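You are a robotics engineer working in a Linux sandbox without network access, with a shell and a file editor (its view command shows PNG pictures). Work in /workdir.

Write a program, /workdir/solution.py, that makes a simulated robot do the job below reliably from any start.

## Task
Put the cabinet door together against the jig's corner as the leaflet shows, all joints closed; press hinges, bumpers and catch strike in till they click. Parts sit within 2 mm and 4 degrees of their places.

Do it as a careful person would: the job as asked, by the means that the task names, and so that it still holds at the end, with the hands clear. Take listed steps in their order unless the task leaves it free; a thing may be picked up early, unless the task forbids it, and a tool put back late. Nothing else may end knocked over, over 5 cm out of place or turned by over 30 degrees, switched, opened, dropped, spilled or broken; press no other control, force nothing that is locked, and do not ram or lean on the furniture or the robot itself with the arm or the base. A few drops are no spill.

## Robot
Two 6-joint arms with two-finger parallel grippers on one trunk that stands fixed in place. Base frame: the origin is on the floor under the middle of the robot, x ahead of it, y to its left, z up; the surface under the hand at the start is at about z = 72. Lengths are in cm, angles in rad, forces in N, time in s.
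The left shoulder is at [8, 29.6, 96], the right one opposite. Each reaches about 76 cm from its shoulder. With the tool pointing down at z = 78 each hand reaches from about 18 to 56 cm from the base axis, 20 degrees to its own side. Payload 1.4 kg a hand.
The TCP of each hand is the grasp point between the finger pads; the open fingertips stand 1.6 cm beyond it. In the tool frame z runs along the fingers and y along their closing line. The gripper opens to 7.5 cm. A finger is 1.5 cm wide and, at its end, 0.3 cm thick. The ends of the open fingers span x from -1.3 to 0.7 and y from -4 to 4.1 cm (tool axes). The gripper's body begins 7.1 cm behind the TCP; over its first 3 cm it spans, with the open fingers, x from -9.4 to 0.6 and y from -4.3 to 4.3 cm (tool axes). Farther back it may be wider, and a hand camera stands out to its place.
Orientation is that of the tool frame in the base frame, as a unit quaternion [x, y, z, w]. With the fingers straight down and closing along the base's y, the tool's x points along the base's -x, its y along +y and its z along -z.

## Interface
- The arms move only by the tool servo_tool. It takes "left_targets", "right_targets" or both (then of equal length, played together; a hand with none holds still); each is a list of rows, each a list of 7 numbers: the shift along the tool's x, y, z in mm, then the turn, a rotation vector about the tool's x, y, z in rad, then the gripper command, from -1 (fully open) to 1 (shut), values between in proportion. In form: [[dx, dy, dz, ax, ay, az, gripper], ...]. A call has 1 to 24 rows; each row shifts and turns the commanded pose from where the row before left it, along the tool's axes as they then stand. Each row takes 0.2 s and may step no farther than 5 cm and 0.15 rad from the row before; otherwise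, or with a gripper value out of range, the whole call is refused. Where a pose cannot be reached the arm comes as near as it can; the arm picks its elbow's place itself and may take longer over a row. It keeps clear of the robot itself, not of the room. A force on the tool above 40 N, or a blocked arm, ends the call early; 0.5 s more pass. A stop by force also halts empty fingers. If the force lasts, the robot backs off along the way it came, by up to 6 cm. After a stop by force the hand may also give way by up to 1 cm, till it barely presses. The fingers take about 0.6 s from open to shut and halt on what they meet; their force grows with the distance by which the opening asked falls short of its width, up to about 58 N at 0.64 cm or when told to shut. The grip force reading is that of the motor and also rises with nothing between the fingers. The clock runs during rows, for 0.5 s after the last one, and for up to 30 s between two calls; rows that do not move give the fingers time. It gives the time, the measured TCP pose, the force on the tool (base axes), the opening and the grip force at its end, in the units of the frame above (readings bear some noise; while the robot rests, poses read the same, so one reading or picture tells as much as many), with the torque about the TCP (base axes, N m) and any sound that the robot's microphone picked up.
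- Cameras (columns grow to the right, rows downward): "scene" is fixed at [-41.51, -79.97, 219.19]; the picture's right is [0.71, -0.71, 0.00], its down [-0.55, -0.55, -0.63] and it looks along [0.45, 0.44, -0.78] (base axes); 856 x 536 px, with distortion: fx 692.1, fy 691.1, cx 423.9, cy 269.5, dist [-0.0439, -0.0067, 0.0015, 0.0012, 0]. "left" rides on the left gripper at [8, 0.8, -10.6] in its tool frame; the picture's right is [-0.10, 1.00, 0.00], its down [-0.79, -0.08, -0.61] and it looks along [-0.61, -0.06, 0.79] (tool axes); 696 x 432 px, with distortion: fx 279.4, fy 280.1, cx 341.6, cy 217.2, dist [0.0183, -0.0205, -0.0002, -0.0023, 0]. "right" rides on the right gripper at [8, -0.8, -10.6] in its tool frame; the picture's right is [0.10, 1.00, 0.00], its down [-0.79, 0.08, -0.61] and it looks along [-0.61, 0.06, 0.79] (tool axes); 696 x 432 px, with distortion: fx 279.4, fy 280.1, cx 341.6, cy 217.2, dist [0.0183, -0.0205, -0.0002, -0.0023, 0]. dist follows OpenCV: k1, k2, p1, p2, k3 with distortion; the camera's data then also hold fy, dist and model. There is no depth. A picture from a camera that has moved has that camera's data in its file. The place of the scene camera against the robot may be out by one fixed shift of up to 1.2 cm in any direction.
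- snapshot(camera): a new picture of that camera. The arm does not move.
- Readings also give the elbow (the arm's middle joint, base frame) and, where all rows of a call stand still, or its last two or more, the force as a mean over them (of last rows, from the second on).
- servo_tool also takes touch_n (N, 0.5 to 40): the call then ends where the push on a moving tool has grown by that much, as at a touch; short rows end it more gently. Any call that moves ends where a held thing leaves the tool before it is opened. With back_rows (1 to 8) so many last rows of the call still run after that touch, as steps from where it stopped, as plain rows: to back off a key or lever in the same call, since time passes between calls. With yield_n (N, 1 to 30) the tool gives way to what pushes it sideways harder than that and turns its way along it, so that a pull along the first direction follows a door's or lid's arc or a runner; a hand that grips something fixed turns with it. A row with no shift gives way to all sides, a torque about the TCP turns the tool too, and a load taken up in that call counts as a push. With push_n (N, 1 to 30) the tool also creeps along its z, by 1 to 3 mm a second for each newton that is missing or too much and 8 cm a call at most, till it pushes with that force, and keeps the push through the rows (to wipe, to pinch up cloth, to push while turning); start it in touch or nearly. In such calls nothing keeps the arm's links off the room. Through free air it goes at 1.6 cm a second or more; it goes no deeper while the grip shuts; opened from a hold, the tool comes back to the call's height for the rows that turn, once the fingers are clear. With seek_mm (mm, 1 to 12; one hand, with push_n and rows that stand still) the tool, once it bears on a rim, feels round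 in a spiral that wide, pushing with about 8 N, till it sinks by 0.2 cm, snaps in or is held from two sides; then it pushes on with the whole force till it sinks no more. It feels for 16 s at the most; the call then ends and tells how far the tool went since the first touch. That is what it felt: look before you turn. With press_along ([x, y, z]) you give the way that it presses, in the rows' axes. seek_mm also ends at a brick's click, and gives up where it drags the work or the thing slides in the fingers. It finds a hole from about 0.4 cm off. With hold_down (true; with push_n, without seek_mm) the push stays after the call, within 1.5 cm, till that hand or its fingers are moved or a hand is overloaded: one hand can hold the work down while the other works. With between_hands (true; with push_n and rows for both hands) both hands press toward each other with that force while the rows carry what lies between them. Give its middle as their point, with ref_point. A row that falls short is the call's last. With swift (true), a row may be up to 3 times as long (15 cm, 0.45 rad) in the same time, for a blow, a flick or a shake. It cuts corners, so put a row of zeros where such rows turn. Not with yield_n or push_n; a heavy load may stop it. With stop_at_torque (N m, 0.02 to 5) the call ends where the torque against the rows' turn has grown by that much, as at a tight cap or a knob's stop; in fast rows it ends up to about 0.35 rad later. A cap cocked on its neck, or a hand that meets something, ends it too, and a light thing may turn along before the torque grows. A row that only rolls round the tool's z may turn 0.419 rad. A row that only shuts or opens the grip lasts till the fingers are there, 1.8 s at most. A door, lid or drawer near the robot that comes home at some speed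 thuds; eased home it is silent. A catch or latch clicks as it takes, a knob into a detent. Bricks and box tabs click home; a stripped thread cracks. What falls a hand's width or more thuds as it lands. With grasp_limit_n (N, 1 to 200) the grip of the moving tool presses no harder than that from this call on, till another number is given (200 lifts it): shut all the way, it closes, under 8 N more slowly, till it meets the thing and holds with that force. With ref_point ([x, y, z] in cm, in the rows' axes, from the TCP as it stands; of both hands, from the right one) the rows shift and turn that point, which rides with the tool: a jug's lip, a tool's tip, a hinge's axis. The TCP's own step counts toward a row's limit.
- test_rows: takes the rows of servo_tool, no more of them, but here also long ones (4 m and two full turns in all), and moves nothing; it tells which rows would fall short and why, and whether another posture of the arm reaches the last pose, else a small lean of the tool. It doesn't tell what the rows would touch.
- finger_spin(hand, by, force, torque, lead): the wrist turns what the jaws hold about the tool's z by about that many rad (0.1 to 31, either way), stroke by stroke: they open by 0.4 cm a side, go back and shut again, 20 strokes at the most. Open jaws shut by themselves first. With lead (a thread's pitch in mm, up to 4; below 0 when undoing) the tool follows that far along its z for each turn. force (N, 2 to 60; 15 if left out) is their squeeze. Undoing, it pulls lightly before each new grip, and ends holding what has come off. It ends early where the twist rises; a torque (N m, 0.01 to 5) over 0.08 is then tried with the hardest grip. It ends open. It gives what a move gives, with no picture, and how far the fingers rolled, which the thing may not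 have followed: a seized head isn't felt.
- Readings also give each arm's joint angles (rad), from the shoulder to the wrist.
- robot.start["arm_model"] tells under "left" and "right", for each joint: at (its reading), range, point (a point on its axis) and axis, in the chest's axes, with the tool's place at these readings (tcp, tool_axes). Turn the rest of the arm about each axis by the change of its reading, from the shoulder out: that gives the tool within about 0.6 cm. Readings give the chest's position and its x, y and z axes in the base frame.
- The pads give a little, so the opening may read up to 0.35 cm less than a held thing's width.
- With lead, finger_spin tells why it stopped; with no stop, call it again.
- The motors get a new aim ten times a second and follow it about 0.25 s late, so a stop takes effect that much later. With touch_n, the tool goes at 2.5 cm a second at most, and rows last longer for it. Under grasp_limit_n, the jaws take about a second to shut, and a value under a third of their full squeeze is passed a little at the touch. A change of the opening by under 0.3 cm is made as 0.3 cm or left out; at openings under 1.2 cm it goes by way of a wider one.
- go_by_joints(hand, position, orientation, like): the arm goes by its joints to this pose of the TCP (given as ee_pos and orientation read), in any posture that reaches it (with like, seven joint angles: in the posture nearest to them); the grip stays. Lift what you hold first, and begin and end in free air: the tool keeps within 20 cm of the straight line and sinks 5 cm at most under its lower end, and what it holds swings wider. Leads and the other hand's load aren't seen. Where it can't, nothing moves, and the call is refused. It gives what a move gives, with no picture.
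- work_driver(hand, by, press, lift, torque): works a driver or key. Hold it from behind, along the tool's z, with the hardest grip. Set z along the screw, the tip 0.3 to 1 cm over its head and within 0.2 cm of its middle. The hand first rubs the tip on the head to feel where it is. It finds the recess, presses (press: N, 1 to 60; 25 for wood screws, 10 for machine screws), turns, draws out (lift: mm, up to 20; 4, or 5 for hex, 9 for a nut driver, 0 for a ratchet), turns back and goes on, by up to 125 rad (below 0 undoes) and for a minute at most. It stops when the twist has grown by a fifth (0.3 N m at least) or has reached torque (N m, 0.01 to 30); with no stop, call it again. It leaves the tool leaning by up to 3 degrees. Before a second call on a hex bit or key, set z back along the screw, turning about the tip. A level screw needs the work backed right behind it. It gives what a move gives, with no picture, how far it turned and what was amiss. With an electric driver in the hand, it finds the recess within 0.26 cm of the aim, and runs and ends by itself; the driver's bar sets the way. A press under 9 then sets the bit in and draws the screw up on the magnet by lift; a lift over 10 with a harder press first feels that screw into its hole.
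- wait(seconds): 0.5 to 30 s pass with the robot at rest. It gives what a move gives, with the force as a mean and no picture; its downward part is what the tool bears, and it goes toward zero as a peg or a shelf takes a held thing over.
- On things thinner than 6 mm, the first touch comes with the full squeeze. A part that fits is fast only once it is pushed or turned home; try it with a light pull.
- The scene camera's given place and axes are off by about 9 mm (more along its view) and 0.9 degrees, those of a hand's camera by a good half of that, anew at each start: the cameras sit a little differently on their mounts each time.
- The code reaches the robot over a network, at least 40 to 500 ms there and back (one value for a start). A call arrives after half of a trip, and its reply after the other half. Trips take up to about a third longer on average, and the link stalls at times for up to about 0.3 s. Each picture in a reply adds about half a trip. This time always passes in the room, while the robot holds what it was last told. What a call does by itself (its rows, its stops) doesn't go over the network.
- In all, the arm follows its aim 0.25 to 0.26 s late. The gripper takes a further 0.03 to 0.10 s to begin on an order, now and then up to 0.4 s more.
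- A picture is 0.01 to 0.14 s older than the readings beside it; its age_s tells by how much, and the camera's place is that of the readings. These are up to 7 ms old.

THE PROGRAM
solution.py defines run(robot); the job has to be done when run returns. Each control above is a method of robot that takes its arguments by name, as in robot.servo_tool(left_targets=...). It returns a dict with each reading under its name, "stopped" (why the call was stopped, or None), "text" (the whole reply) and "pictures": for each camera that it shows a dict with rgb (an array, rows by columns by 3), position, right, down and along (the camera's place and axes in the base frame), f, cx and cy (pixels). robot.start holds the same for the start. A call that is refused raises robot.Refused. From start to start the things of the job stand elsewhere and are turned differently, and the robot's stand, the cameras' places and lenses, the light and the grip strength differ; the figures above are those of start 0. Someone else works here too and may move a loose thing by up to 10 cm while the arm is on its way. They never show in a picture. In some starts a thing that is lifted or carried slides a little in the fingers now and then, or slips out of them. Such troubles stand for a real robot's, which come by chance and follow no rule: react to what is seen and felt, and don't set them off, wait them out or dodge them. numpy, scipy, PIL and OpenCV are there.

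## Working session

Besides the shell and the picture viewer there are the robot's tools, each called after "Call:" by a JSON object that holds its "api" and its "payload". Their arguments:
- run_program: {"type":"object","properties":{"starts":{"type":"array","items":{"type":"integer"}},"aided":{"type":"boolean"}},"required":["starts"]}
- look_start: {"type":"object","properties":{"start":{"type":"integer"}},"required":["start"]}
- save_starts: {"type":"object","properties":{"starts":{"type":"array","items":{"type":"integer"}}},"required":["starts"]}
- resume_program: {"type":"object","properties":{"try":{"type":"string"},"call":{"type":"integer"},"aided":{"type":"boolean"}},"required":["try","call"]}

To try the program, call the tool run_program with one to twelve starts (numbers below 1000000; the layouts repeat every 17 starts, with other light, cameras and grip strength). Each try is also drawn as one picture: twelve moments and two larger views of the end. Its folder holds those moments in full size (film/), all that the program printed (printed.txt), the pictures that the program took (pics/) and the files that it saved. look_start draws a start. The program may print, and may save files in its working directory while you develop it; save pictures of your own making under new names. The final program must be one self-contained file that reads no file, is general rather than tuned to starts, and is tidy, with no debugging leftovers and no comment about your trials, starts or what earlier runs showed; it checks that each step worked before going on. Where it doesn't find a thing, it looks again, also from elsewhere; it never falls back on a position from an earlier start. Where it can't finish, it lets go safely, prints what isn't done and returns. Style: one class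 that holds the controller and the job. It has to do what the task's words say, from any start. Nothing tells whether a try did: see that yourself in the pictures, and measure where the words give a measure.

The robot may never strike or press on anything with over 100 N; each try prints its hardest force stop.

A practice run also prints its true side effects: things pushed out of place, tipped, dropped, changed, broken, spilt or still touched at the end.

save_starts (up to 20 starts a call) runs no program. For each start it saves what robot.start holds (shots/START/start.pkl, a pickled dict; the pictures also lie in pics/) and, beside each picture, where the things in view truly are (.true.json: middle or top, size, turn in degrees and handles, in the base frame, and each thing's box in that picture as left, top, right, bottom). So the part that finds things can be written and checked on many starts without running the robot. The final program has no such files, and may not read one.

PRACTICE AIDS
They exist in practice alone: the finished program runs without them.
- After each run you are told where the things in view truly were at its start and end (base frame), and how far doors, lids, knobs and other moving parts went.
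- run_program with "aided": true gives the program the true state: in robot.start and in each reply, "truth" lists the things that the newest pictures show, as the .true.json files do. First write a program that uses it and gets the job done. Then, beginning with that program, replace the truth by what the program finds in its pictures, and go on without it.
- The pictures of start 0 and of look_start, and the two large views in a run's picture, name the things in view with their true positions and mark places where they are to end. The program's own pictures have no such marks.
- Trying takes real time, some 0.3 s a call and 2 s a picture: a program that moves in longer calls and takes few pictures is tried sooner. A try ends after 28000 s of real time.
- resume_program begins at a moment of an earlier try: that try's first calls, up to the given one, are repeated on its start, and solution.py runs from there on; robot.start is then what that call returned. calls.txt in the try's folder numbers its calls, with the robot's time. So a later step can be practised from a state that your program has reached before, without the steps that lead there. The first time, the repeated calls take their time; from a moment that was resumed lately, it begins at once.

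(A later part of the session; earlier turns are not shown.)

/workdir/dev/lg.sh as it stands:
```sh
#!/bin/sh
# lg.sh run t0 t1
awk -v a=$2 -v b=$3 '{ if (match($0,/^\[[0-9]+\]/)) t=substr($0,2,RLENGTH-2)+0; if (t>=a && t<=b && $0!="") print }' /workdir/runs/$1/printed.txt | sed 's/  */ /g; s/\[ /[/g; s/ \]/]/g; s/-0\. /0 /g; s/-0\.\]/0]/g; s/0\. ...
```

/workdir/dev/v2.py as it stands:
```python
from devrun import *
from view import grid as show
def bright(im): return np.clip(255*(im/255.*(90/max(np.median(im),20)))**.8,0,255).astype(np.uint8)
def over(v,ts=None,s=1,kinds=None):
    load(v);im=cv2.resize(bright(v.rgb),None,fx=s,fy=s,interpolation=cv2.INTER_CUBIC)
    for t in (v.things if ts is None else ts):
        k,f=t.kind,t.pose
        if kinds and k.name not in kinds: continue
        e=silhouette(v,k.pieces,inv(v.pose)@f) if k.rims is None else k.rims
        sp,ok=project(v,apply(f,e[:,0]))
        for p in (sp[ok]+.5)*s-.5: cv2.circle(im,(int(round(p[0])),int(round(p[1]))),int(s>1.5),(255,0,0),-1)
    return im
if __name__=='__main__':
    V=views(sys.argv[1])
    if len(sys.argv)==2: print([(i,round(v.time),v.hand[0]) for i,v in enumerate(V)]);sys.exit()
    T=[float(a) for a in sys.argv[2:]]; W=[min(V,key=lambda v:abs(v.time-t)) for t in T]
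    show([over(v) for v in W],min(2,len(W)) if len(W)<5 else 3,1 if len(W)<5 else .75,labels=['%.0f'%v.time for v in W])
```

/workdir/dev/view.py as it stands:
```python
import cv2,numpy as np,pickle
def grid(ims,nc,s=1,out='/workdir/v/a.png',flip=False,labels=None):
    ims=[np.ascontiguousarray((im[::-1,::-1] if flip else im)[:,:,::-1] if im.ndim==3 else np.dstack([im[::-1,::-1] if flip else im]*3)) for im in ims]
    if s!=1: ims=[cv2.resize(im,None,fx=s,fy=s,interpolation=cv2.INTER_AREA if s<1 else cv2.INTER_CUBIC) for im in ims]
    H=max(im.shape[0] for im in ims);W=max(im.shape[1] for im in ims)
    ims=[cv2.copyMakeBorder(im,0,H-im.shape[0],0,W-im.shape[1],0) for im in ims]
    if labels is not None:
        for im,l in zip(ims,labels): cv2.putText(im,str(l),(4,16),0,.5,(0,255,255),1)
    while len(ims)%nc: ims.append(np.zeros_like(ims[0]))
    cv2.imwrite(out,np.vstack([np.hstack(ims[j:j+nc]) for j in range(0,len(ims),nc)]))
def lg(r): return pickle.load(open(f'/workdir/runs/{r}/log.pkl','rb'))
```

```bash
cd /workdir/dev; sh lg.sh 047_start145 1690 1856 150 | grep -v "STOPPED"; grep -m2 "robot's body" ../runs/047_start145/printed.txt; sh lg.sh 047_start145 2330 2730 130 | grep "fingertips\|heard\|fit"; python3 v2.py 047_start145 1800 1846 2113 2155
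```

```text
[1703] fit bumper 0.98 0.71 [-0.34 0.02 0 0 0 -0.07] [-14.35 -20.88 1.92]
[1715] ground -0.10644763304373583
[1716] fit bumper 0.83 0.66 [0.14 -0.14 0.02 0 0 0] [-14.21 -21.02 1.83]
[1723] closed 1.3 [-0.06 0.06 -0.03 0 0 0]
[1727] fit bumper 0.74 0.58 [0.01 -0.01 0.08 0 0 0.] [-14.18 -21.06 5.97]
[1727] in hand 1.29 [0.79 0 1.71]
[1736] anchor 0.89 [0.11 0.1 -0.06 0.16 -0.04 0.25]
[1736] fit catch stile 0.94 0.94 [-0.16 -0.22 0 0 0 -0.02] [-20.54 -14.07 0.95]
[1740] fit bumper 0.7 0.66 [0 0.04 -0.01 0 0 0] [-21.56 -2.32 5.3]
[1740] in hand 1.29 [0.76 -0.01 1.72]
[1750] fit catch stile 0.92 0.92 [0.13 0.06 -0.23 0 0 0.01] [-20.41 -14. 0.72]
[1750] fit bumper 0.73 0.6 [-0.03 -0.12 0 0 0 0.] [-21.47 -1.27 2.58]
[1750] sticks out 0.8770756261179791
[1750] at [1.17 0.39 0.] way [0.26 0.97 0.] turn [-0.29 0.35 -0.34]
[1755] touched 0 [-0.25 -0.1 0.] -0.00
[1760] swept [0.22 -0.03 -0.69] 0.69
[1765] fingertips 0 [0.13 0.22 -0.97] 4.0
[1773] fit catch stile 0.77 0.77 [-0.14 -0.06 0.2 0 0 0] [-20.68 -14.12 1.15]
[1773] fit bumper 0.43 0.67 [0.03 0.04 -0.05 0 0 0.] [-21.42 -2.52 1.85]
[1785] press 6 [-0.23 -0.01 -0.14] [0.8, 0.6, 5.8]
[1786] press 12 [-0.19 -0.02 -0.16] [1.9, -0.8, 9.8]
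[1788] press 18 [-0.27 0.02 -0.18] [2.3, -1.7, 13.0]
[1790] press 24 [-0.32 -0.04 -0.27] [1.4, -1.1, 18.6]
[1791] press 30 [-0.51 -0.04 -0.37] [2.0, -0.7, 22.5]
 [1792.2] TEXT left hand out of reach, approached as far as the arm can: row 1 (row 1: the arm would meet the robot's body; short by 4.0 cm and 0.14 r
[1793] jab [-0.3 -0.11 -0.14] [1.5, 0.0, 5.7]
[1808] press 6 [-0.25 -0.05 -0.1] [-1.1, -0.6, 5.0]
[1810] press 12 [-0.21 -0.02 -0.12] [1.9, -1.2, 11.2]
[1811] press 18 [-0.28 -0.02 -0.2] [1.9, -0.2, 14.4]
[1813] press 24 [-0.39 -0.08 -0.28] [2.6, 1.1, 19.5]
[1815] press 30 [-0.49 0.04 -0.35] [1.4, -1.2, 23.7]
 [1815.6] TEXT left hand out of reach, approached as far as the arm can: row 1 (row 1: the arm would meet the robot's body; short by 3.9 cm and 0.122 
[1817] jab [-0.33 -0.11 -0.14] [-1.5, -0.1, 7.7]
[1832] press 6 [-1.1 0.13 -0.57] [-1.0, 0.9, 0.9]
[1835] fingertips 0 [0.13 0.22 -0.97] 3.4
[1841] fit catch stile 0.74 0.74 [-0.13 -0.08 0.18 0 0 0] [-20.67 -14.14 1.13]
[1841] fit bumper 0.56 0.76 [0.08 0.05 -0.05 0 0 0.] [-21.38 -2.51 1.85]
[1854] press 6 [-0.42 -0.01 -0.14] [-0.5, 0.3, 5.2]
[1856] press 12 [-0.4 0 -0.18] [-0.4, -0.1, 10.4]
  [602.0] TEXT right hand out of reach, approached as far as the arm can: row 1 (row 1: the arm would meet the robot's body; short by 0.4 cm and 0.0 rad)
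  [603.9] TEXT right hand out of reach, approached as far as the arm can: row 1 (row 1: the arm would meet the robot's body; short by 1.9 cm and 0.017 rad)
[2385] fingertips 0 [0.17 0 -0.98] 1.5
[2392] fit hinge stile 0.94 0.94 [-0.09 0.01 0.02 0 0 0.] [-2.84 -13.99 0.97]
[2392] fit hinge 0.76 0.82 [0.03 0 -0.04 0 0 0.] [-2.22 -22. 1.86]
[2446] fingertips 0 [0.07 -0.25 -0.97] 4.5
[2454] fit catch stile 0.93 0.93 [-0.08 -0.34 -0.12 0 0 0] [-20.5 -14.19 0.83]
[2454] fit catch strike 0.56 0.28 [0.05 -0.31 0.05 0 0 0.] [-21.37 -14.16 1.95]
[2511] fingertips 0 [0.07 -0.25 -0.97] 3.3
[2517] fit catch stile 0.93 0.93 [-0.07 -0.31 -0.14 0 0 0] [-20.49 -14.16 0.81]
[2517] fit catch strike 0.62 0.49 [0 0.14 -0.04 0 0 0.] [-21.43 -13.71 1.86]
[2582] fingertips 0 [0.07 -0.25 -0.97] 3.7
[2588] fit catch stile 0.9 0.9 [-0.11 -0.22 -0.09 0 0 0] [-20.53 -14.07 0.86]
[2588] fit bumper 0.61 0.4 [0 0.09 -0.06 0 0 0.] [-21.42 -25.26 1.84]
[2661] fingertips 0 [0.07 -0.25 -0.97] 3.5
[2667] fit catch stile 0.9 0.9 [-0.13 -0.26 -0.07 0 0 0] [-20.55 -14.11 0.88]
[2667] fit bumper 0.7 0.54 [0.04 0.1 -0.06 0 0 0.] [-21.39 -25.25 1.84]
```

View /workdir/v/a.png

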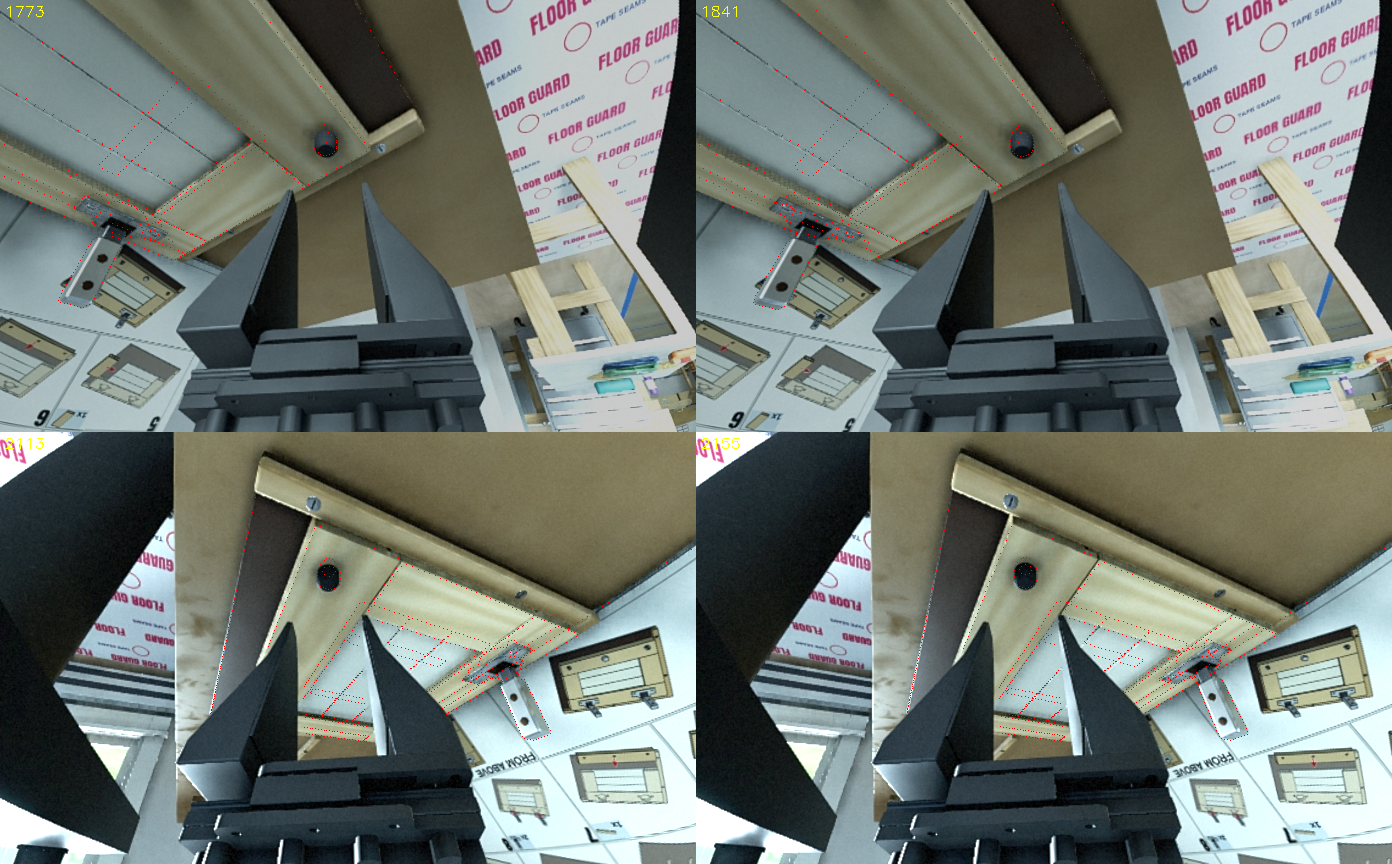

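```bash
cd /workdir/dev; cat src/40_plan.py
```

```text
# ---------------------------------------------------------------- room to move

RADII = np.array([0, 0.125, 0.25, 0.5, 1, 2], np.float32)
ATTITUDES = aimed(0, 0, 0, *grid(np.arange(-180, 180, 15), np.arange(-45, 61, 15), np.arange(-45, 46, 15)).T)
FLAT_ATTITUDES = aimed(0, 0, 0, *grid(np.arange(-180, 180, 10), [-15, 0, 15], [-67, -60, -53, 53, 60, 67]).T)


def raise_map(heights, thing):
    """Raises a height map to the thing's upper faces."""
    for piece, faces in zip(placed(thing.kind, thing.pose), thing.kind.faces):
        first, last = (np.clip((ends[:2] - MAP_LOW) / CELL + 1, 0, heights.shape).astype(int)
                       for ends in (piece.min(0) - CELL, piece.max(0)))
        patch = heights[first[0]:last[0], first[1]:last[1]]
        faces = faces @ inv(thing.pose)
        slopes = np.where(faces[:, 2] < 0, np.minimum(faces[:, 2], -1e-3), np.maximum(faces[:, 2], 1e-3))
        places = MAP_LOW + CELL * grid(*map(np.arange, first, last))
        levels = -(places @ faces[:, :2].T + faces[:, 3] - 0.02) / slopes
        top, bottom = levels[:, slopes > 0].min(1), levels[:, slopes < 0].max(1)
        np.maximum(patch, np.where(top >= bottom, top - 0.02, BENCH).reshape(patch.shape), out=patch, casting="unsafe")


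def grown(heights):
    """The height map with everything on it made wider by each of RADII."""
    discs = [cv2.getStructuringElement(cv2.MORPH_ELLIPSE, (2 * round(radius / CELL) + 1,) * 2) for radius in RADII]
    return np.stack([cv2.dilate(heights, disc) for disc in discs], -1)


def gaps(relief, points):
    """How far points are from what the map shows. Height counts double, as it is the better known."""
    return np.minimum(RADII, 2 * (points[..., 2:].astype(np.float32) - under(relief, points))).max(-1)


def gripper_points(opening):
    """Points on the gripper, its camera and its wrist, and how many times more room than the fingertips each wants."""
    levels = [1.6, 1.25, 0.9, 0.3, -0.4, -1, -1.6, -2.4, -3.5, -4.7, -6]
    sections = np.column_stack([np.interp(levels, FINGER[::-1, 0], column[::-1]) for column in FINGER.T])
    points = np.concatenate([
        *finger_points(opening, sections, np.linspace(0, 1, 4)),
        grid(np.linspace(-10.7, 0.6, 5), np.linspace(-4.3, 4.3, 5), [-7.1]), grid([-10.7, -5, 0.6], [-4.6, 0, 4.6], [-10.1]),
        grid([6.5, 10.2], [-2.6, 0, 2.6], [-13.5, -8.9]), grid([3.5, 11.6], [-2.6, 0, 2.6], [-11]),
        lathe([(4.5, -14), (4.5, -19)], WRIST[0], sides=8)])
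    return points, np.interp(points[:, 2], [-7, 0], [4, 1])


def room(arm, relief, tools, opening, load=None, least_slack=0.04, in_flight=False):
    """The room round the gripper at these poses, by its tightest point; below zero if the arm cannot get there.

    A hand in flight strays from its path, so its fingers and its load then want as much room as the rest of it.
    """
    points, wants = gripper_points(opening)
    if in_flight:
        points, wants = points if load is None else np.concatenate([points, load]), 4
    flat, points = tools.reshape(-1, 4, 4).astype(np.float32), points.astype(np.float32)
    result, reached = np.full(len(flat), -1.0), np.flatnonzero(flat[:, 2, 2] < 0.5)
    reached = reached[(gaps(relief, apply(flat[reached], points[::23])) > -2).all(1)]
    joints = joints_for(arm, flat[reached])
    reached, joints = reached[slack(joints) > least_slack], joints[slack(joints) > least_slack]
    for first in range(0, len(reached), 500):
        batch = slice(first, first + 500)
        frames, spots = forward(arm.hand, joints[batch]), apply(flat[reached[batch]], points) - np.float32(0.5 * in_flight * Z)
        body = off_body(apply(frames[:, -1], points[::2])).min(1)
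        forearm = gaps(relief, (base_of(arm) @ frames[:, 3])[:, None, :3, 3] + 4 * np.r_[np.eye(3), -np.eye(3)]).min(1)
        result[reached[batch]] = np.min([(gaps(relief, spots) / wants).min(1), body / 2, forearm / 4], 0)
    return np.maximum(result, -1).reshape(tools.shape[:-2])


def strain(arm, tools):
    """A cost for postures near the joints' limits, across the trunk, stretched or folded."""
    joints = joints_for(arm, tools)
    elbow = np.interp(joints[..., 2], [0.7, 0.9, 2.6, 2.9], [1, 0, 0, 4])
    return 0.1 / np.maximum(slack(joints), 0.01) + 5 * np.maximum(joints[..., 0] - 0.8, 0) + elbow


def awkwardness(arm, relief, tools, opening, hover=2.5):
    """The cost of working at these poses, coming straight down to them; infinite where that cannot be done."""
    clear = room(arm, relief, tools, opening)
    costs, fine = np.full(clear.shape, np.inf), clear > 0.1
    reached = slack(joints_for(arm, pose(hover * Z) @ tools[fine])) > 0.03
    costs[fine] = np.where(reached, 0.5 / clear[fine] + strain(arm, tools[fine]), np.inf)
    return costs


def to_ease(arm, points):
    """The level shifts that bring points to the distance from the shoulder at which the arm works best."""
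    to_shoulder = ((base_of(arm) @ forward(arm.hand, arm.joints)[0])[:3, 3] - points) * (X + Y)
    return to_shoulder - 36 * unit(to_shoulder)


def route(arm, relief, goal, load):
    """The lowest way through free air to the goal, as poses to go to in turn."""
    ends = np.array([arm.tool, goal])
    least_slack = min(0.04, slack(joints_for(arm, ends)).min() - 0.02)

    def distance(start, end):
        return length(twist_between(start, end) * np.repeat([1, 12], 3))

    def shortfall(stops):
        path = np.concatenate([between(arm, *leg, np.linspace(0, 1, int(distance(*leg)) + 2)) for leg in zip(stops, stops[1:])])
        wanted = np.minimum(0.45, 0.2 * distance(ends[:, None], path).min(0) - 0.3)
        return (np.maximum(wanted - room(arm, relief, path, arm.opening, load, least_slack, in_flight=True), 0) ** 2).sum()

    ways = [[arm.tool, goal]]
    for back, up in sorted(grid([0, 3, 7, 12, 20], [0, 2, 4, 7, 11, 16, 22]).tolist(), key=sum)[1:]:
        rises = np.maximum(ends[:, 2, 3].min() + up - ends[:, 2, 3], 0)
        joints = joints_for(arm, pose(to_ease(arm, ends[:, :3, 3]) * back / 20 + np.outer(rises, Z)) @ ends)
        ways.append([arm.tool, *tool_for(arm, np.clip(joints, *LIMITS + [[0.05], [-0.05]])), goal])
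    costs = list(itertools.takewhile(bool, map(shortfall, ways)))
    return ways[len(costs) if len(costs) < len(ways) else np.argmin(costs + np.linspace(0, 0.01, len(ways)))]


# ---------------------------------------------------------------- grasps

def lowest(tools, opening=0):
    """How far the fingers reach down from the TCP."""
    return (finger_points(opening).reshape(-1, 3) @ np.swapaxes(tools[..., :3, :3], -1, -2))[..., 2].min(-1)


def board_grasps(kind, pitches):
    """Tool poses in a board's frame with the fingers on its long sides, what each costs, and the width between them."""
    depths, spans = ([0.7, 0.48], [0, 1.5, 3, 8.4]) if kind is PLANK else ([0.62, 1.4], np.array([0, 0.15, 0.3]) * kind.half.max())
    flip, pitch, depth, shift = grid([0, 180], pitches, depths, np.unique([spans, np.negative(spans)])).T
    tools = aimed(0, 0, 0, flip, pitch)
    tools[:, 0, 3] = shift - apply(tools, [[-0.15, 0, 1.3]])[:, 0, 0]
    tools[:, 2, 3] = kind.half[2] - depth - lowest(tools)
    costs = np.abs(shift) / 3 + (pitch / 30) ** 2 / depth + 1 / depth + (depth < 0.6) * (4 + shift ** 2)
    return turned(Z, 0 if kind is RAIL else 90) @ tools, costs, 2 * kind.half[:2].min()


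def arm_grasps(pitches):
    """The same for the sides of a hinge's arm."""
    flip, pitch, height, depth = grid([0, 180], pitches, [3.2, 4.4, 5.4], [0.6, 1.1]).T
    tools = pose(0.6 * X + np.outer(height, Z)) @ aimed(0, 0, 0, flip, pitch) @ pose(np.outer(depth - 1.6, Z) + 0.2 * X)
    return tools, np.abs(height - 4.2) / 2 + 1 / depth, 1.7


def under_pads(tools, points):
    """How far inside the fingers' outline these points lie, seen along the closing line."""
    x, _, z = np.moveaxis(apply(inv(tools), points), -1, 0)
    return np.min([1.6 - z, FINGER_FRONT - x, x - np.interp(z, FINGER[::-1, 0], FINGER[::-1, 1])], 0)


def end_on(middle, headings, depths, shifts):
    """Tool poses that close along a part's axis. They come from these headings, to these depths past the axis."""
    heading, flip, depth, shift = grid(headings, [0, 180], depths, shifts).T
    return (pose(middle * Z) @ turned(Z, heading) @ turned(Y, -90) @ turned(Z, 90 + flip)
            @ pose(np.outer(depth - 1.6, Z) + np.outer(shift + 0.2, X)))


def cup_grasps(headings):
    """Grasps across the rim of a hinge's cup and the pin next to it, clear of the foot of the arm."""
    tools = end_on(-0.55, headings, np.arange(-0.9, 0.7, 0.25), np.arange(-2.25, 2.3, 0.25))
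    rim_cover = under_pads(tools, lathe([(1.45, 0)], sides=48)).max(1)
    pin_cover = under_pads(tools, [[-0.95, -2.35, 0], [-0.95, 2.35, 0]]).max(1)
    foot = -under_pads(tools, grid([0.27, 0.6, 0.95], [-0.64, 0, 0.64], [0])).max(1)
    margin = np.minimum(foot, np.maximum(rim_cover, pin_cover + 0.15) + 0.5 * np.clip(np.minimum(rim_cover, pin_cover), -0.2, 0.3))
    return tools[margin > 0.35], 2 / margin[margin > 0.35], 1.25


def head_grasps(kind, pitches):
    """The same for the round head of a bumper or the strike; the more of its side the pads cover, the better."""
    radius, height = kind.pieces[0][16, ::2]
    flip, pitch, depth, shift = grid([0, 180], pitches, [0.15, 0.3, 0.5], [-0.25, 0, 0.25]).T
    tools = pose(height / 2 * Z) @ aimed(0, 0, 0, flip, pitch) @ pose(np.outer(depth - 1.6, Z) + np.outer(shift + 0.16, X))
    cover = np.clip(0.5 + under_pads(tools, np.linspace(0, height, 9)[:, None] * Z) / 0.5, 0, 1).mean(1)
    return tools[cover > 0.55], 8 * (1 - cover[cover > 0.55]), 2 * radius


def grasps_of(kind, spacing):
    """All grasps for a kind of thing, at pitches so many degrees apart, with their costs and widths."""
    pitches = np.arange(-180, 180, spacing)
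    if kind.rims is not None:
        families = [board_grasps(kind, pitches[np.abs(pitches - 5) < 52])]
    elif kind is HINGE:
        families = [arm_grasps(pitches[np.abs(pitches) < 166]), cup_grasps(pitches[np.abs(pitches) < 53])]
    else:
        families = [head_grasps(kind, pitches)]
    if kind is BUMPER:
        families.append((end_on(0.1, [0], [0.2], [-0.25, 0, 0.25]), np.tile([6, 4, 6], 2), 2))
    return [np.concatenate(part) for part in zip(*((tools, costs, np.full(len(tools), width)) for tools, costs, width in families))]


def outline(kind):
    """Points all round a thing, close enough together to check its room by."""
    if kind.rims is None:
        return kind.points[::3]
    counts = np.ceil(kind.half[:2] * 1.5).astype(int) + 1
    bottom = grid(*(np.linspace(-half, half, count) for half, count in zip(kind.half, counts)), [-kind.half[2]])
    return np.concatenate([kind.points, bottom[(np.abs(bottom[:, :2]) > kind.half[:2] - 0.01).any(1)]])


def levelled(thing):
    """The pose that a thing is taken by, and how much lower the fingers then go.

    A plank that leans is taken more nearly level than it lies, with the lower finger just on the bench.
    """
    if thing.kind is not PLANK or abs(thing.pose[2, 0]) < 0.1:
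        return thing.pose, 0
    tilt = np.arcsin(thing.pose[2, 0])
    frame = thing.pose @ pose(turn=(tilt - np.clip(tilt, -0.15, 0.15)) * Y)
    rise = max(apply(thing.pose, PLANK.points)[:, 2].min(), BENCH) + 0.35 - apply(frame, PLANK.points)[:, 2].min()
    return pose(rise * Z) @ frame, 0.2
```

```bash
cd /workdir/dev; sed -n 1,140p src/25_fit.py | grep -n "" | sed -n 1,95p | cut -d: -f2-
```

```text
# ---------------------------------------------------------------- fitting a part's edges to pictures

def silhouette(view, pieces, local):
    """Points and directions, in the part's frame, along the outline of its convex pieces at this pose."""
    flats = [pixels(view, apply(local, piece)) for piece in pieces]
    hulls = [cv2.convexHull(flat, clockwise=True, returnPoints=False)[:, 0] for flat in flats]
    rows = []
    for i, (piece, flat, hull) in enumerate(zip(pieces, flats, hulls)):
        ring = np.append(hull, hull[0])
        travelled = np.r_[0, np.cumsum(length(np.diff(flat[ring], axis=0)))]
        marks = np.arange(1, travelled[-1], max(3, travelled[-1] / 60))
        side = np.searchsorted(travelled, marks) - 1
        direction = np.diff(piece[ring], axis=0)[side]
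        points = piece[ring[side]] + direction * ((marks - travelled[side]) / np.diff(travelled)[side])[:, None]
        spots, outside = pixels(view, apply(local, points)), np.ones(len(points), bool)
        for j, other in enumerate(hulls):
            if j != i:
                corners = flats[j][other]
                inward = unit(np.roll(corners, -1, 0) - corners)[:, ::-1] * [1, -1]
                outside &= ((spots[:, None] - corners) * inward).sum(2).min(1) < -1
        rows.append(np.stack([points, unit(direction)], 1)[outside])
    return np.concatenate(rows)


def sharp_rims(kind, frame, view):
    """The rims of the jig or a board but for those above a side that the camera sees, whose foot could be taken for them."""
    points, directions = np.moveaxis(kind.rims, 1, 0)
    facing = (unit((inv(frame) @ view.pose)[:3, 3] - points) * np.cross(Z, directions)).sum(1)
    if kind.colour == PLATE:
        return kind.rims[(facing < 0) | (points[:, 2] > 0) | (points[:, 0] > 0)]
    return kind.rims[(facing > -0.05) | (np.abs(points[:, :2]) < kind.half[:2] - 0.01).all(1)]


def edge_matches(view, kind, frame, reach):
    """Looks across each visible edge of the model, this many cm either way, for steps in the picture's tones.

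    Returns the edges, their pixels and outward normals, and for each its steps' offsets and strengths.
    """
    local = inv(view.pose) @ frame
    edges = silhouette(view, kind.pieces, local) if kind.rims is None else kind.rims
    edges = edges[project(view, apply(frame, edges[:, 0]))[1]]
    spots = pixels(view, apply(local, edges[:, 0]))
    along = unit(pixels(view, apply(local, edges[:, 0] + 0.05 * edges[:, 1])) - spots)
    normals = along[:, ::-1] * [-1, 1]
    span = np.clip(reach * view.lens[0, 0] / length(local[:3, 3]), 3, 24)
    offsets = np.arange(-round(span) - 1, round(span) + 1.1, 0.5)
    lines = spots[:, None] + normals[:, None] * offsets[:, None]
    profile = np.mean([sample(view.tones, lines + along[:, None] * k) for k in (-1.2, 0, 1.2)], 0, np.float32)
    steps = (profile[:, :-3] - profile[:, 3:]) / 1.5
    # The lens blurs in linear light, so an edge lies nearer to its bright side than the steepest step does.
    light = profile[:, :-3, 0] + profile[:, 3:, 0]
    steps[..., 0] *= 1.1 * light / (ndimage.maximum_filter1d(light, 11) + 1)
    slope = np.maximum(steps @ TINTS[kind.colour], 0.4 * length(steps))
    before, peak, after = slope[:, :-2], slope[:, 1:-1], slope[:, 2:]
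    strength = peak ** 3 / (peak ** 3 + 8 ** 3) * (peak >= before) * (peak > after)
    strength *= sample(view.clear, lines[:, 2:-3], cv2.INTER_NEAREST)
    if kind.rims is not None:
        strength[:, 1:] *= np.cumprod(1 - 0.6 * strength, 1)[:, :-1]
    found = offsets[2:-3] + 0.25 + 0.25 * np.clip((after - before) / (2 * peak - before - after + 1e-6), -1, 1)
    return edges, spots, normals, found, strength


def edge_equations(view, frame, matches, blur):
    """Normal equations for the twist that takes the frame's edges to their matches, and which are there already."""
    edges, spots, normals, found, strength = matches
    points = apply(frame, edges[:, 0])
    local = apply(inv(view.pose), points)
    scale = view.lens[0, 0] / length(local)[:, None]
    gaps = found - ((pixels(view, local) - spots) * normals).sum(1, keepdims=True)
    likely = strength * np.exp(-0.5 * (gaps / np.maximum(blur * scale, 0.8)) ** 2)
    weight = likely.sum(1) / (likely.sum(1) + 0.1) / (1 + (0.06 * scale[:, 0]) ** 2)
    error = (likely * gaps).sum(1) / (likely.sum(1) + 1e-9)
    across = np.column_stack([normals, -(normals * local[:, :2]).sum(1) / local[:, 2]]) @ view.pose[:3, :3].T
    rows = np.column_stack([across, np.cross(points - frame[:3, 3], across)]) * view.lens[0, 0] / local[:, 2:]
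    hits = np.minimum(2 * (strength * (np.abs(gaps) < np.maximum(1.2, 0.07 * scale))).sum(1), 1)
    return rows.T * weight @ rows, rows.T @ (weight * error), hits


def stages(reach):
    """How far edges are looked for, and how widely their matches are then weighed, from coarse to fine."""
    return (reach, np.array([0.6, 0.4, 0.25]) * reach), (reach / 2, np.array([0.15, 0.08, 0.05]) * reach), (0.15, [0.02] * 2)


def fit_edges(kind, guess, views, freedom, reach=0.6):
    """The pose near the guess at which the model's edges lie on the pictures', and the share of them that do.

    The rows of freedom are the twists by which the guess may be off. A board's long sides fit even where it has slid
    along them, so the share is no more than its ends and holes allow.
    """
    state = np.zeros(len(freedom))
    for span, blurs in stages(reach):
        matches = [edge_matches(view, kind, nudged(guess, state @ freedom), span) for view in views]
        for blur in blurs:
            frame = nudged(guess, state @ freedom)
            normal, drive, hits = zip(*(edge_equations(view, frame, *pair, blur) for view, *pair in zip(views, matches)))
```

```bash
cd /workdir/dev; sh lg.sh 047_start142 1770 2230 125 | grep -v "wiggled\|STOPPED" | head -90
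```

```text
[1776] ground 0.030713270933651282
[1778] fit catch strike 0.32 0.31 [0 0.07 -0.02 0 0 0.07] [-1.3 -34.79 0.31]
[1785] closed 1.65 [0.12 0.01 0.01 0 -0.01 0.]
[1789] fit catch strike 0.65 0.41 [0.03 -0.04 0.15 0 0 0] [-1.15 -34.81 4.46]
[1789] in hand 1.65 [0.89 0 1.53]
[1798] fit catch strike 0.21 0.55 [-0.01 0.01 0 0 0 0] [-9.12 -25.29 5.63]
[1798] in hand 1.65 [0.89 0 1.53]
[1806] put [0.13 0 -0.23 0 -0.01 0]
[1811] plan catch strike r 3.5 = 1.3+0.5+1.6+0.0 GOAL [-21.2 -14. 2.3] 1.0 z [-0.11 0.07 -0.99] [-0.11 0.07 -0.99] cam 0.1 0.
[1819] fit catch strike 0.54 0.27 [-0.02 0.1 0 0 0 0.] [-8.97 -25.37 2.7]
[1828] ground -0.02725958537777462
[1830] fit catch strike 0.59 0.41 [-0.23 0.01 -0.02 0 0 0.] [-9.2 -25.36 2.66]
[1836] closed 1.78 [-0.03 0 -0.01 0 0 0.]
[1840] fit catch strike 0.56 0.18 [-0.06 0.03 -0.03 0 0 0] [-9.14 -25.27 6.73]
[1840] in hand 1.78 [-0.01 0.01 1.61]
[1845] anchor 0.93 [-0.01 -0.02 0.13 -0.05 0.49 -0.09]
[1845] fit catch stile 0.69 0.69 [-0.07 0.02 0 0 0 0] [-20.32 -13.98 0.95]
[1848] fit catch strike 0.26 0.35 [-0.27 0.16 -0.16 0 0 0.] [-21.65 -13.86 5.24]
[1848] in hand 1.78 [-0.01 0.01 1.61]
[1855] fit catch stile 0.61 0.61 [-0.16 -0.04 0.07 0 0 -0.02] [-20.48 -14.02 1.02]
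[1855] fit catch strike 0.32 0.13 [-0.09 0.05 0 0 0 0.] [-20.22 -14.59 2.76]
[1855] sticks out 0.5611118695013548
[1855] at [1.06 -0.9 0.] way [0.97 0.26 0.] turn [0.13 0.1 1.06]
[1860] touched 0 [-0.24 -0.05 0.05] -0.05
[1865] swept [-0.05 0.01 0.] -0.00
[1868] swept [0.23 -0.09 0.02] -0.02
[1879] swept [0.77 -0.14 0.01] -0.01
[1881] fit catch stile 0.6 0.6 [-0.13 -0.16 0.11 0 0 -0.02] [-20.45 -14.14 1.06]
[1881] at [0.79 -0.02 -0.03] way [0.97 0.26 0.] turn [-0.65 0.87 -0.52]
[1887] touched 0 [-0.24 0 -0.01] -0.04
[1891] swept [-0.16 0.04 -0.04] 0.00
[1894] swept [0.32 -0.07 -0.02] -0.03
[1905] swept [1.06 -0.12 -0.03] -0.01
[1907] fit catch stile 0.6 0.6 [-0.09 -0.14 0.1 0 0 -0.02] [-20.41 -14.12 1.05]
[1907] at [1.02 -0.13 -0.02] way [0.97 0.26 0.] turn [-0.38 0.43 -0.14]
[1913] touched 0.15 [-0.63 0.07 -0.01] -0.03
[1918] swept [-0.59 0.12 -0.03] -0.00
[1921] swept [-0.21 0.1 -0.02] -0.02
[1932] swept [1.3 0.25 -0.03] -0.00
[1934] fit catch stile 0.52 0.52 [-0.15 -0.08 0.1 -0.01 0 -0.02] [-20.46 -14.06 1.05]
[1934] at [1.35 0.17 -0.04] way [0.97 0.26 0.] turn [0.25 -0.93 -0.43]
[1940] touched -0.15 [-0.77 -0.17 0.01] -0.04
[1945] swept [-0.78 -0.13 -0.02] -0.02
[1949] swept [-0.21 -0.15 -0.04] 0.00
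[1960] swept [0.85 -0.25 -0.04] 0.00
[1961] fit catch stile 0.48 0.48 [-0.02 -0.1 0.08 -0.01 0 -0.01] [-20.34 -14.08 1.03]
[1961] at [0.85 -0.25 -0.04] way [0.97 0.26 0.] turn [-0.13 0.18 -0.19]
[1967] touched 0.3 [-0.64 0.33 0.03] -0.07
[1972] swept [-0.4 0.27 -0.01] -0.02
[1975] swept [0.19 0.27 -0.02] -0.02
[1978] swept [1.14 0.27 -0.03] -0.01
[1979] fit catch stile 0.57 0.57 [-0.14 -0.11 0.12 0 0 -0.02] [-20.46 -14.09 1.07]
[1979] at [1.16 0.3 -0.05] way [0.97 0.26 0.] turn [-0.07 -0.53 -0.25]
[1985] touched 0 [-0.71 0 -0.02] -0.03
[1990] swept [-0.68 0.05 -0.05] -0.01
[1994] swept [0.09 -0.04 -0.06] -0.00
[2005] swept [0.55 -0.03 -0.07] 0.01
[2006] fit catch stile 0.62 0.62 [-0.16 -0.19 0.1 0 0 -0.02] [-20.48 -14.17 1.05]
[2006] at [0.59 0.05 -0.05] way [0.97 0.26 0.] turn [-0.7 0.64 -0.19]
[2012] touched -0.3 [-0.58 -0.19 0.01] -0.05
[2016] swept [-0.41 -0.15 -0.02] -0.02
[2020] swept [0.35 -0.19 -0.05] 0.01
[2022] swept [2.12 0.09 -0.02] -0.02
[2023] fit catch stile 0.58 0.58 [-0.17 -0.06 0.14 0 0 -0.02] [-20.49 -14.04 1.09]
[2023] at [2.1 -0.04 -0.06] way [0.97 0.26 0.] turn [1.33 -2.28 -0.83]
[2030] touched 0.45 [-0.57 0.35 -0.05] -0.04
[2035] swept [-0.43 0.45 -0.08] -0.00
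[2038] swept [0.38 0.47 -0.08] -0.01
[2040] swept [1.8 0.56 -0.1] 0.02
[2041] fit catch stile 0.56 0.56 [-0.17 -0.15 0.13 0 0 -0.02] [-20.49 -14.13 1.08]
[2041] at [1.84 0.65 -0.09] way [0.97 0.26 0.] turn [0.3 -1.51 -0.38]
[2048] touched -0.45 [-0.68 -0.53 0.11] -0.18
[2052] swept [0.32 -0.43 -0.05] -0.02
[2055] swept [1.12 -0.33 -0.05] -0.02
[2055] FAILED RuntimeError("the catch strike doesn't go into its hole")
[2063] fit catch strike 0.51 0.18 [0.07 -0.04 0.04 0 0 0.] [-8.99 -25.24 5.86]
[2063] in hand 1.75 [0.02 0.01 1.42]
[2070] put [-0.03 0 0.04 0 0 0]
[2085] again catch strike 0.35 [-8.99 -25.44 2.6]
[2085] find catch strike 0.63 [-8.8 -25.72 2.88] [-0.51 0.86 0.]
[2098] close 0.72 [-8.78 -25.69 2.8] [-0.5 0.87 0.]
[2098] find catch strike 0.13 [-5.21 -21.16 1.79] [0 0 1.]
[2098] find catch strike 0.13 [-5.1 -25.36 2.65] [0 0 1.]
[2098] find catch strike 0.12 [-18.06 -26.67 2.79] [-0.11 -0.99 0.]
[2098] plan catch strike r 16.9 = 2.0+0.1+3.3+11.5 stage [-9. -25.5 2.7] 1.0 z [0.3 -0.53 -0.79] [-0.4 0.69 -0.61] cam 0.6 -0
[2117] fit catch strike 0.87 0.85 [-0.1 0.03 0 0 0 -0.03] [-8.88 -25.67 2.8]
[2129] ground -0.07192579625100848
[2130] fit catch strike 0.84 0.82 [-0.02 0.01 0 0 0 0.06] [-8.9 -25.66 2.73]
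[2139] closed 1.62 [-0.05 -0.07 -0.08 0 0 0]
[2143] fit catch strike 0.99 0.79 [0 -0.05 0.01 -0.01 -0.01 0] [-8.96 -25.83 6.53]
```

```bash
cd /workdir/dev; sh lg.sh 047_start142 1700 1778 190 | grep -v "wiggled\|STOPPED"; python3 z3.py 047_start142 "catch strike" 1778 1789 1819 1830 1840 1848 1855 1907 2085; cat z3.py
```

```text
[1704] closed 1.72 [0.14 -0.13 -0.04 0 0 0.]
[1708] fit hinge 0.94 0.88 [-0.12 -0.15 0.01 0.02 -0.01 0] [-18.93 8.62 4.77]
[1708] in hand 1.72 [0.45 -0.02 3.51]
[1715] fit hinge 0.65 0.82 [0.04 0 -0.04 0 0.02 0.] [-2.07 -21.73 4.68]
[1715] in hand 1.72 [0.33 -0.03 3.56]
[1722] fit hinge stile 0.94 0.94 [0.02 0.02 0.04 0 0 0] [-2.73 -13.98 0.99]
[1722] fit hinge 0.58 0.74 [0.09 0 0 0 0 0.] [-3.08 -22.14 3.15]
[1722] sticks out 3.1271417767737644
[1722] at [-0.85 0.06 0] way [0.97 0.26 0.] turn [0.08 0.16 0.12]
[1727] touched 0 [-0.48 -0.08 0.01] -0.01
[1731] swept [0.05 0.05 -0.84] 0.84
[1733] press 6 [0.03 0.04 0.07] [0.4, -1.7, 6.2]
[1734] press 10 [0.03 -0.02 0.06] [0.9, -0.2, 10.8]
[1736] press 14 [0.01 -0.11 0.06] [0.1, 1.2, 14.1]
[1738] press 18 [0.12 0.04 0.06] [-0.5, -0.4, 18.1]
 [1739.0] TEXT heard: snap
[1739] press 22 [0.03 0.05 -0.03] [-2.8, 3.2, 23.2]
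CHECKPOINT h2 call 936 t 1746.9
 cpu 122 rss 344
[1747] plan catch strike r 25.8 = 10.2+2.2+1.8+11.5 stage [-9. -25.5 2.7] 1.0 z [0.31 -0.53 -0.79] [-0.4 0.69 -0.61] cam -0.6 0.8 w 1.8 0.6 
[1764] fit catch strike 0.48 0.42 [0.05 -0.15 0 0 0 0.1] [-1.3 -34.86 0.3]
[1776] ground 0.030713270933651282
[1778] fit catch strike 0.32 0.31 [0 0.07 -0.02 0 0 0.07] [-1.3 -34.79 0.31]
from v2 import *
# z3.py run kindname times... : crops round the believed thing, plain and with overlay
V=views(sys.argv[1]);kind=sys.argv[2];ims=[];labs=[]
for t in map(float,sys.argv[3:]):
    v=min(V,key=lambda v:abs(v.time-t));load(v)
    cands=[th for th in v.things if th.kind.name==kind]
    th=min(cands,key=lambda th:length(th.pose[:3,3]-apply(v.pose,[[0,0,16]])[0]))
    p=project(v,th.pose[None,:3,3])[0][0]
    s=4;h=55
    x,y=int(np.clip(p[0],h,696-h)),int(np.clip(p[1],h,432-h))
    a=cv2.resize(bright(v.rgb),None,fx=s,fy=s,interpolation=cv2.INTER_CUBIC)[(y-h)*s:(y+h)*s,(x-h)*s:(x+h)*s]
    b=over(v,s=s)[(y-h)*s:(y+h)*s,(x-h)*s:(x+h)*s]
    ims+=[a,b];labs+=['%.0f %s'%(v.time,v.hand[0]),'']
show(ims,4,1,labels=labs)
```

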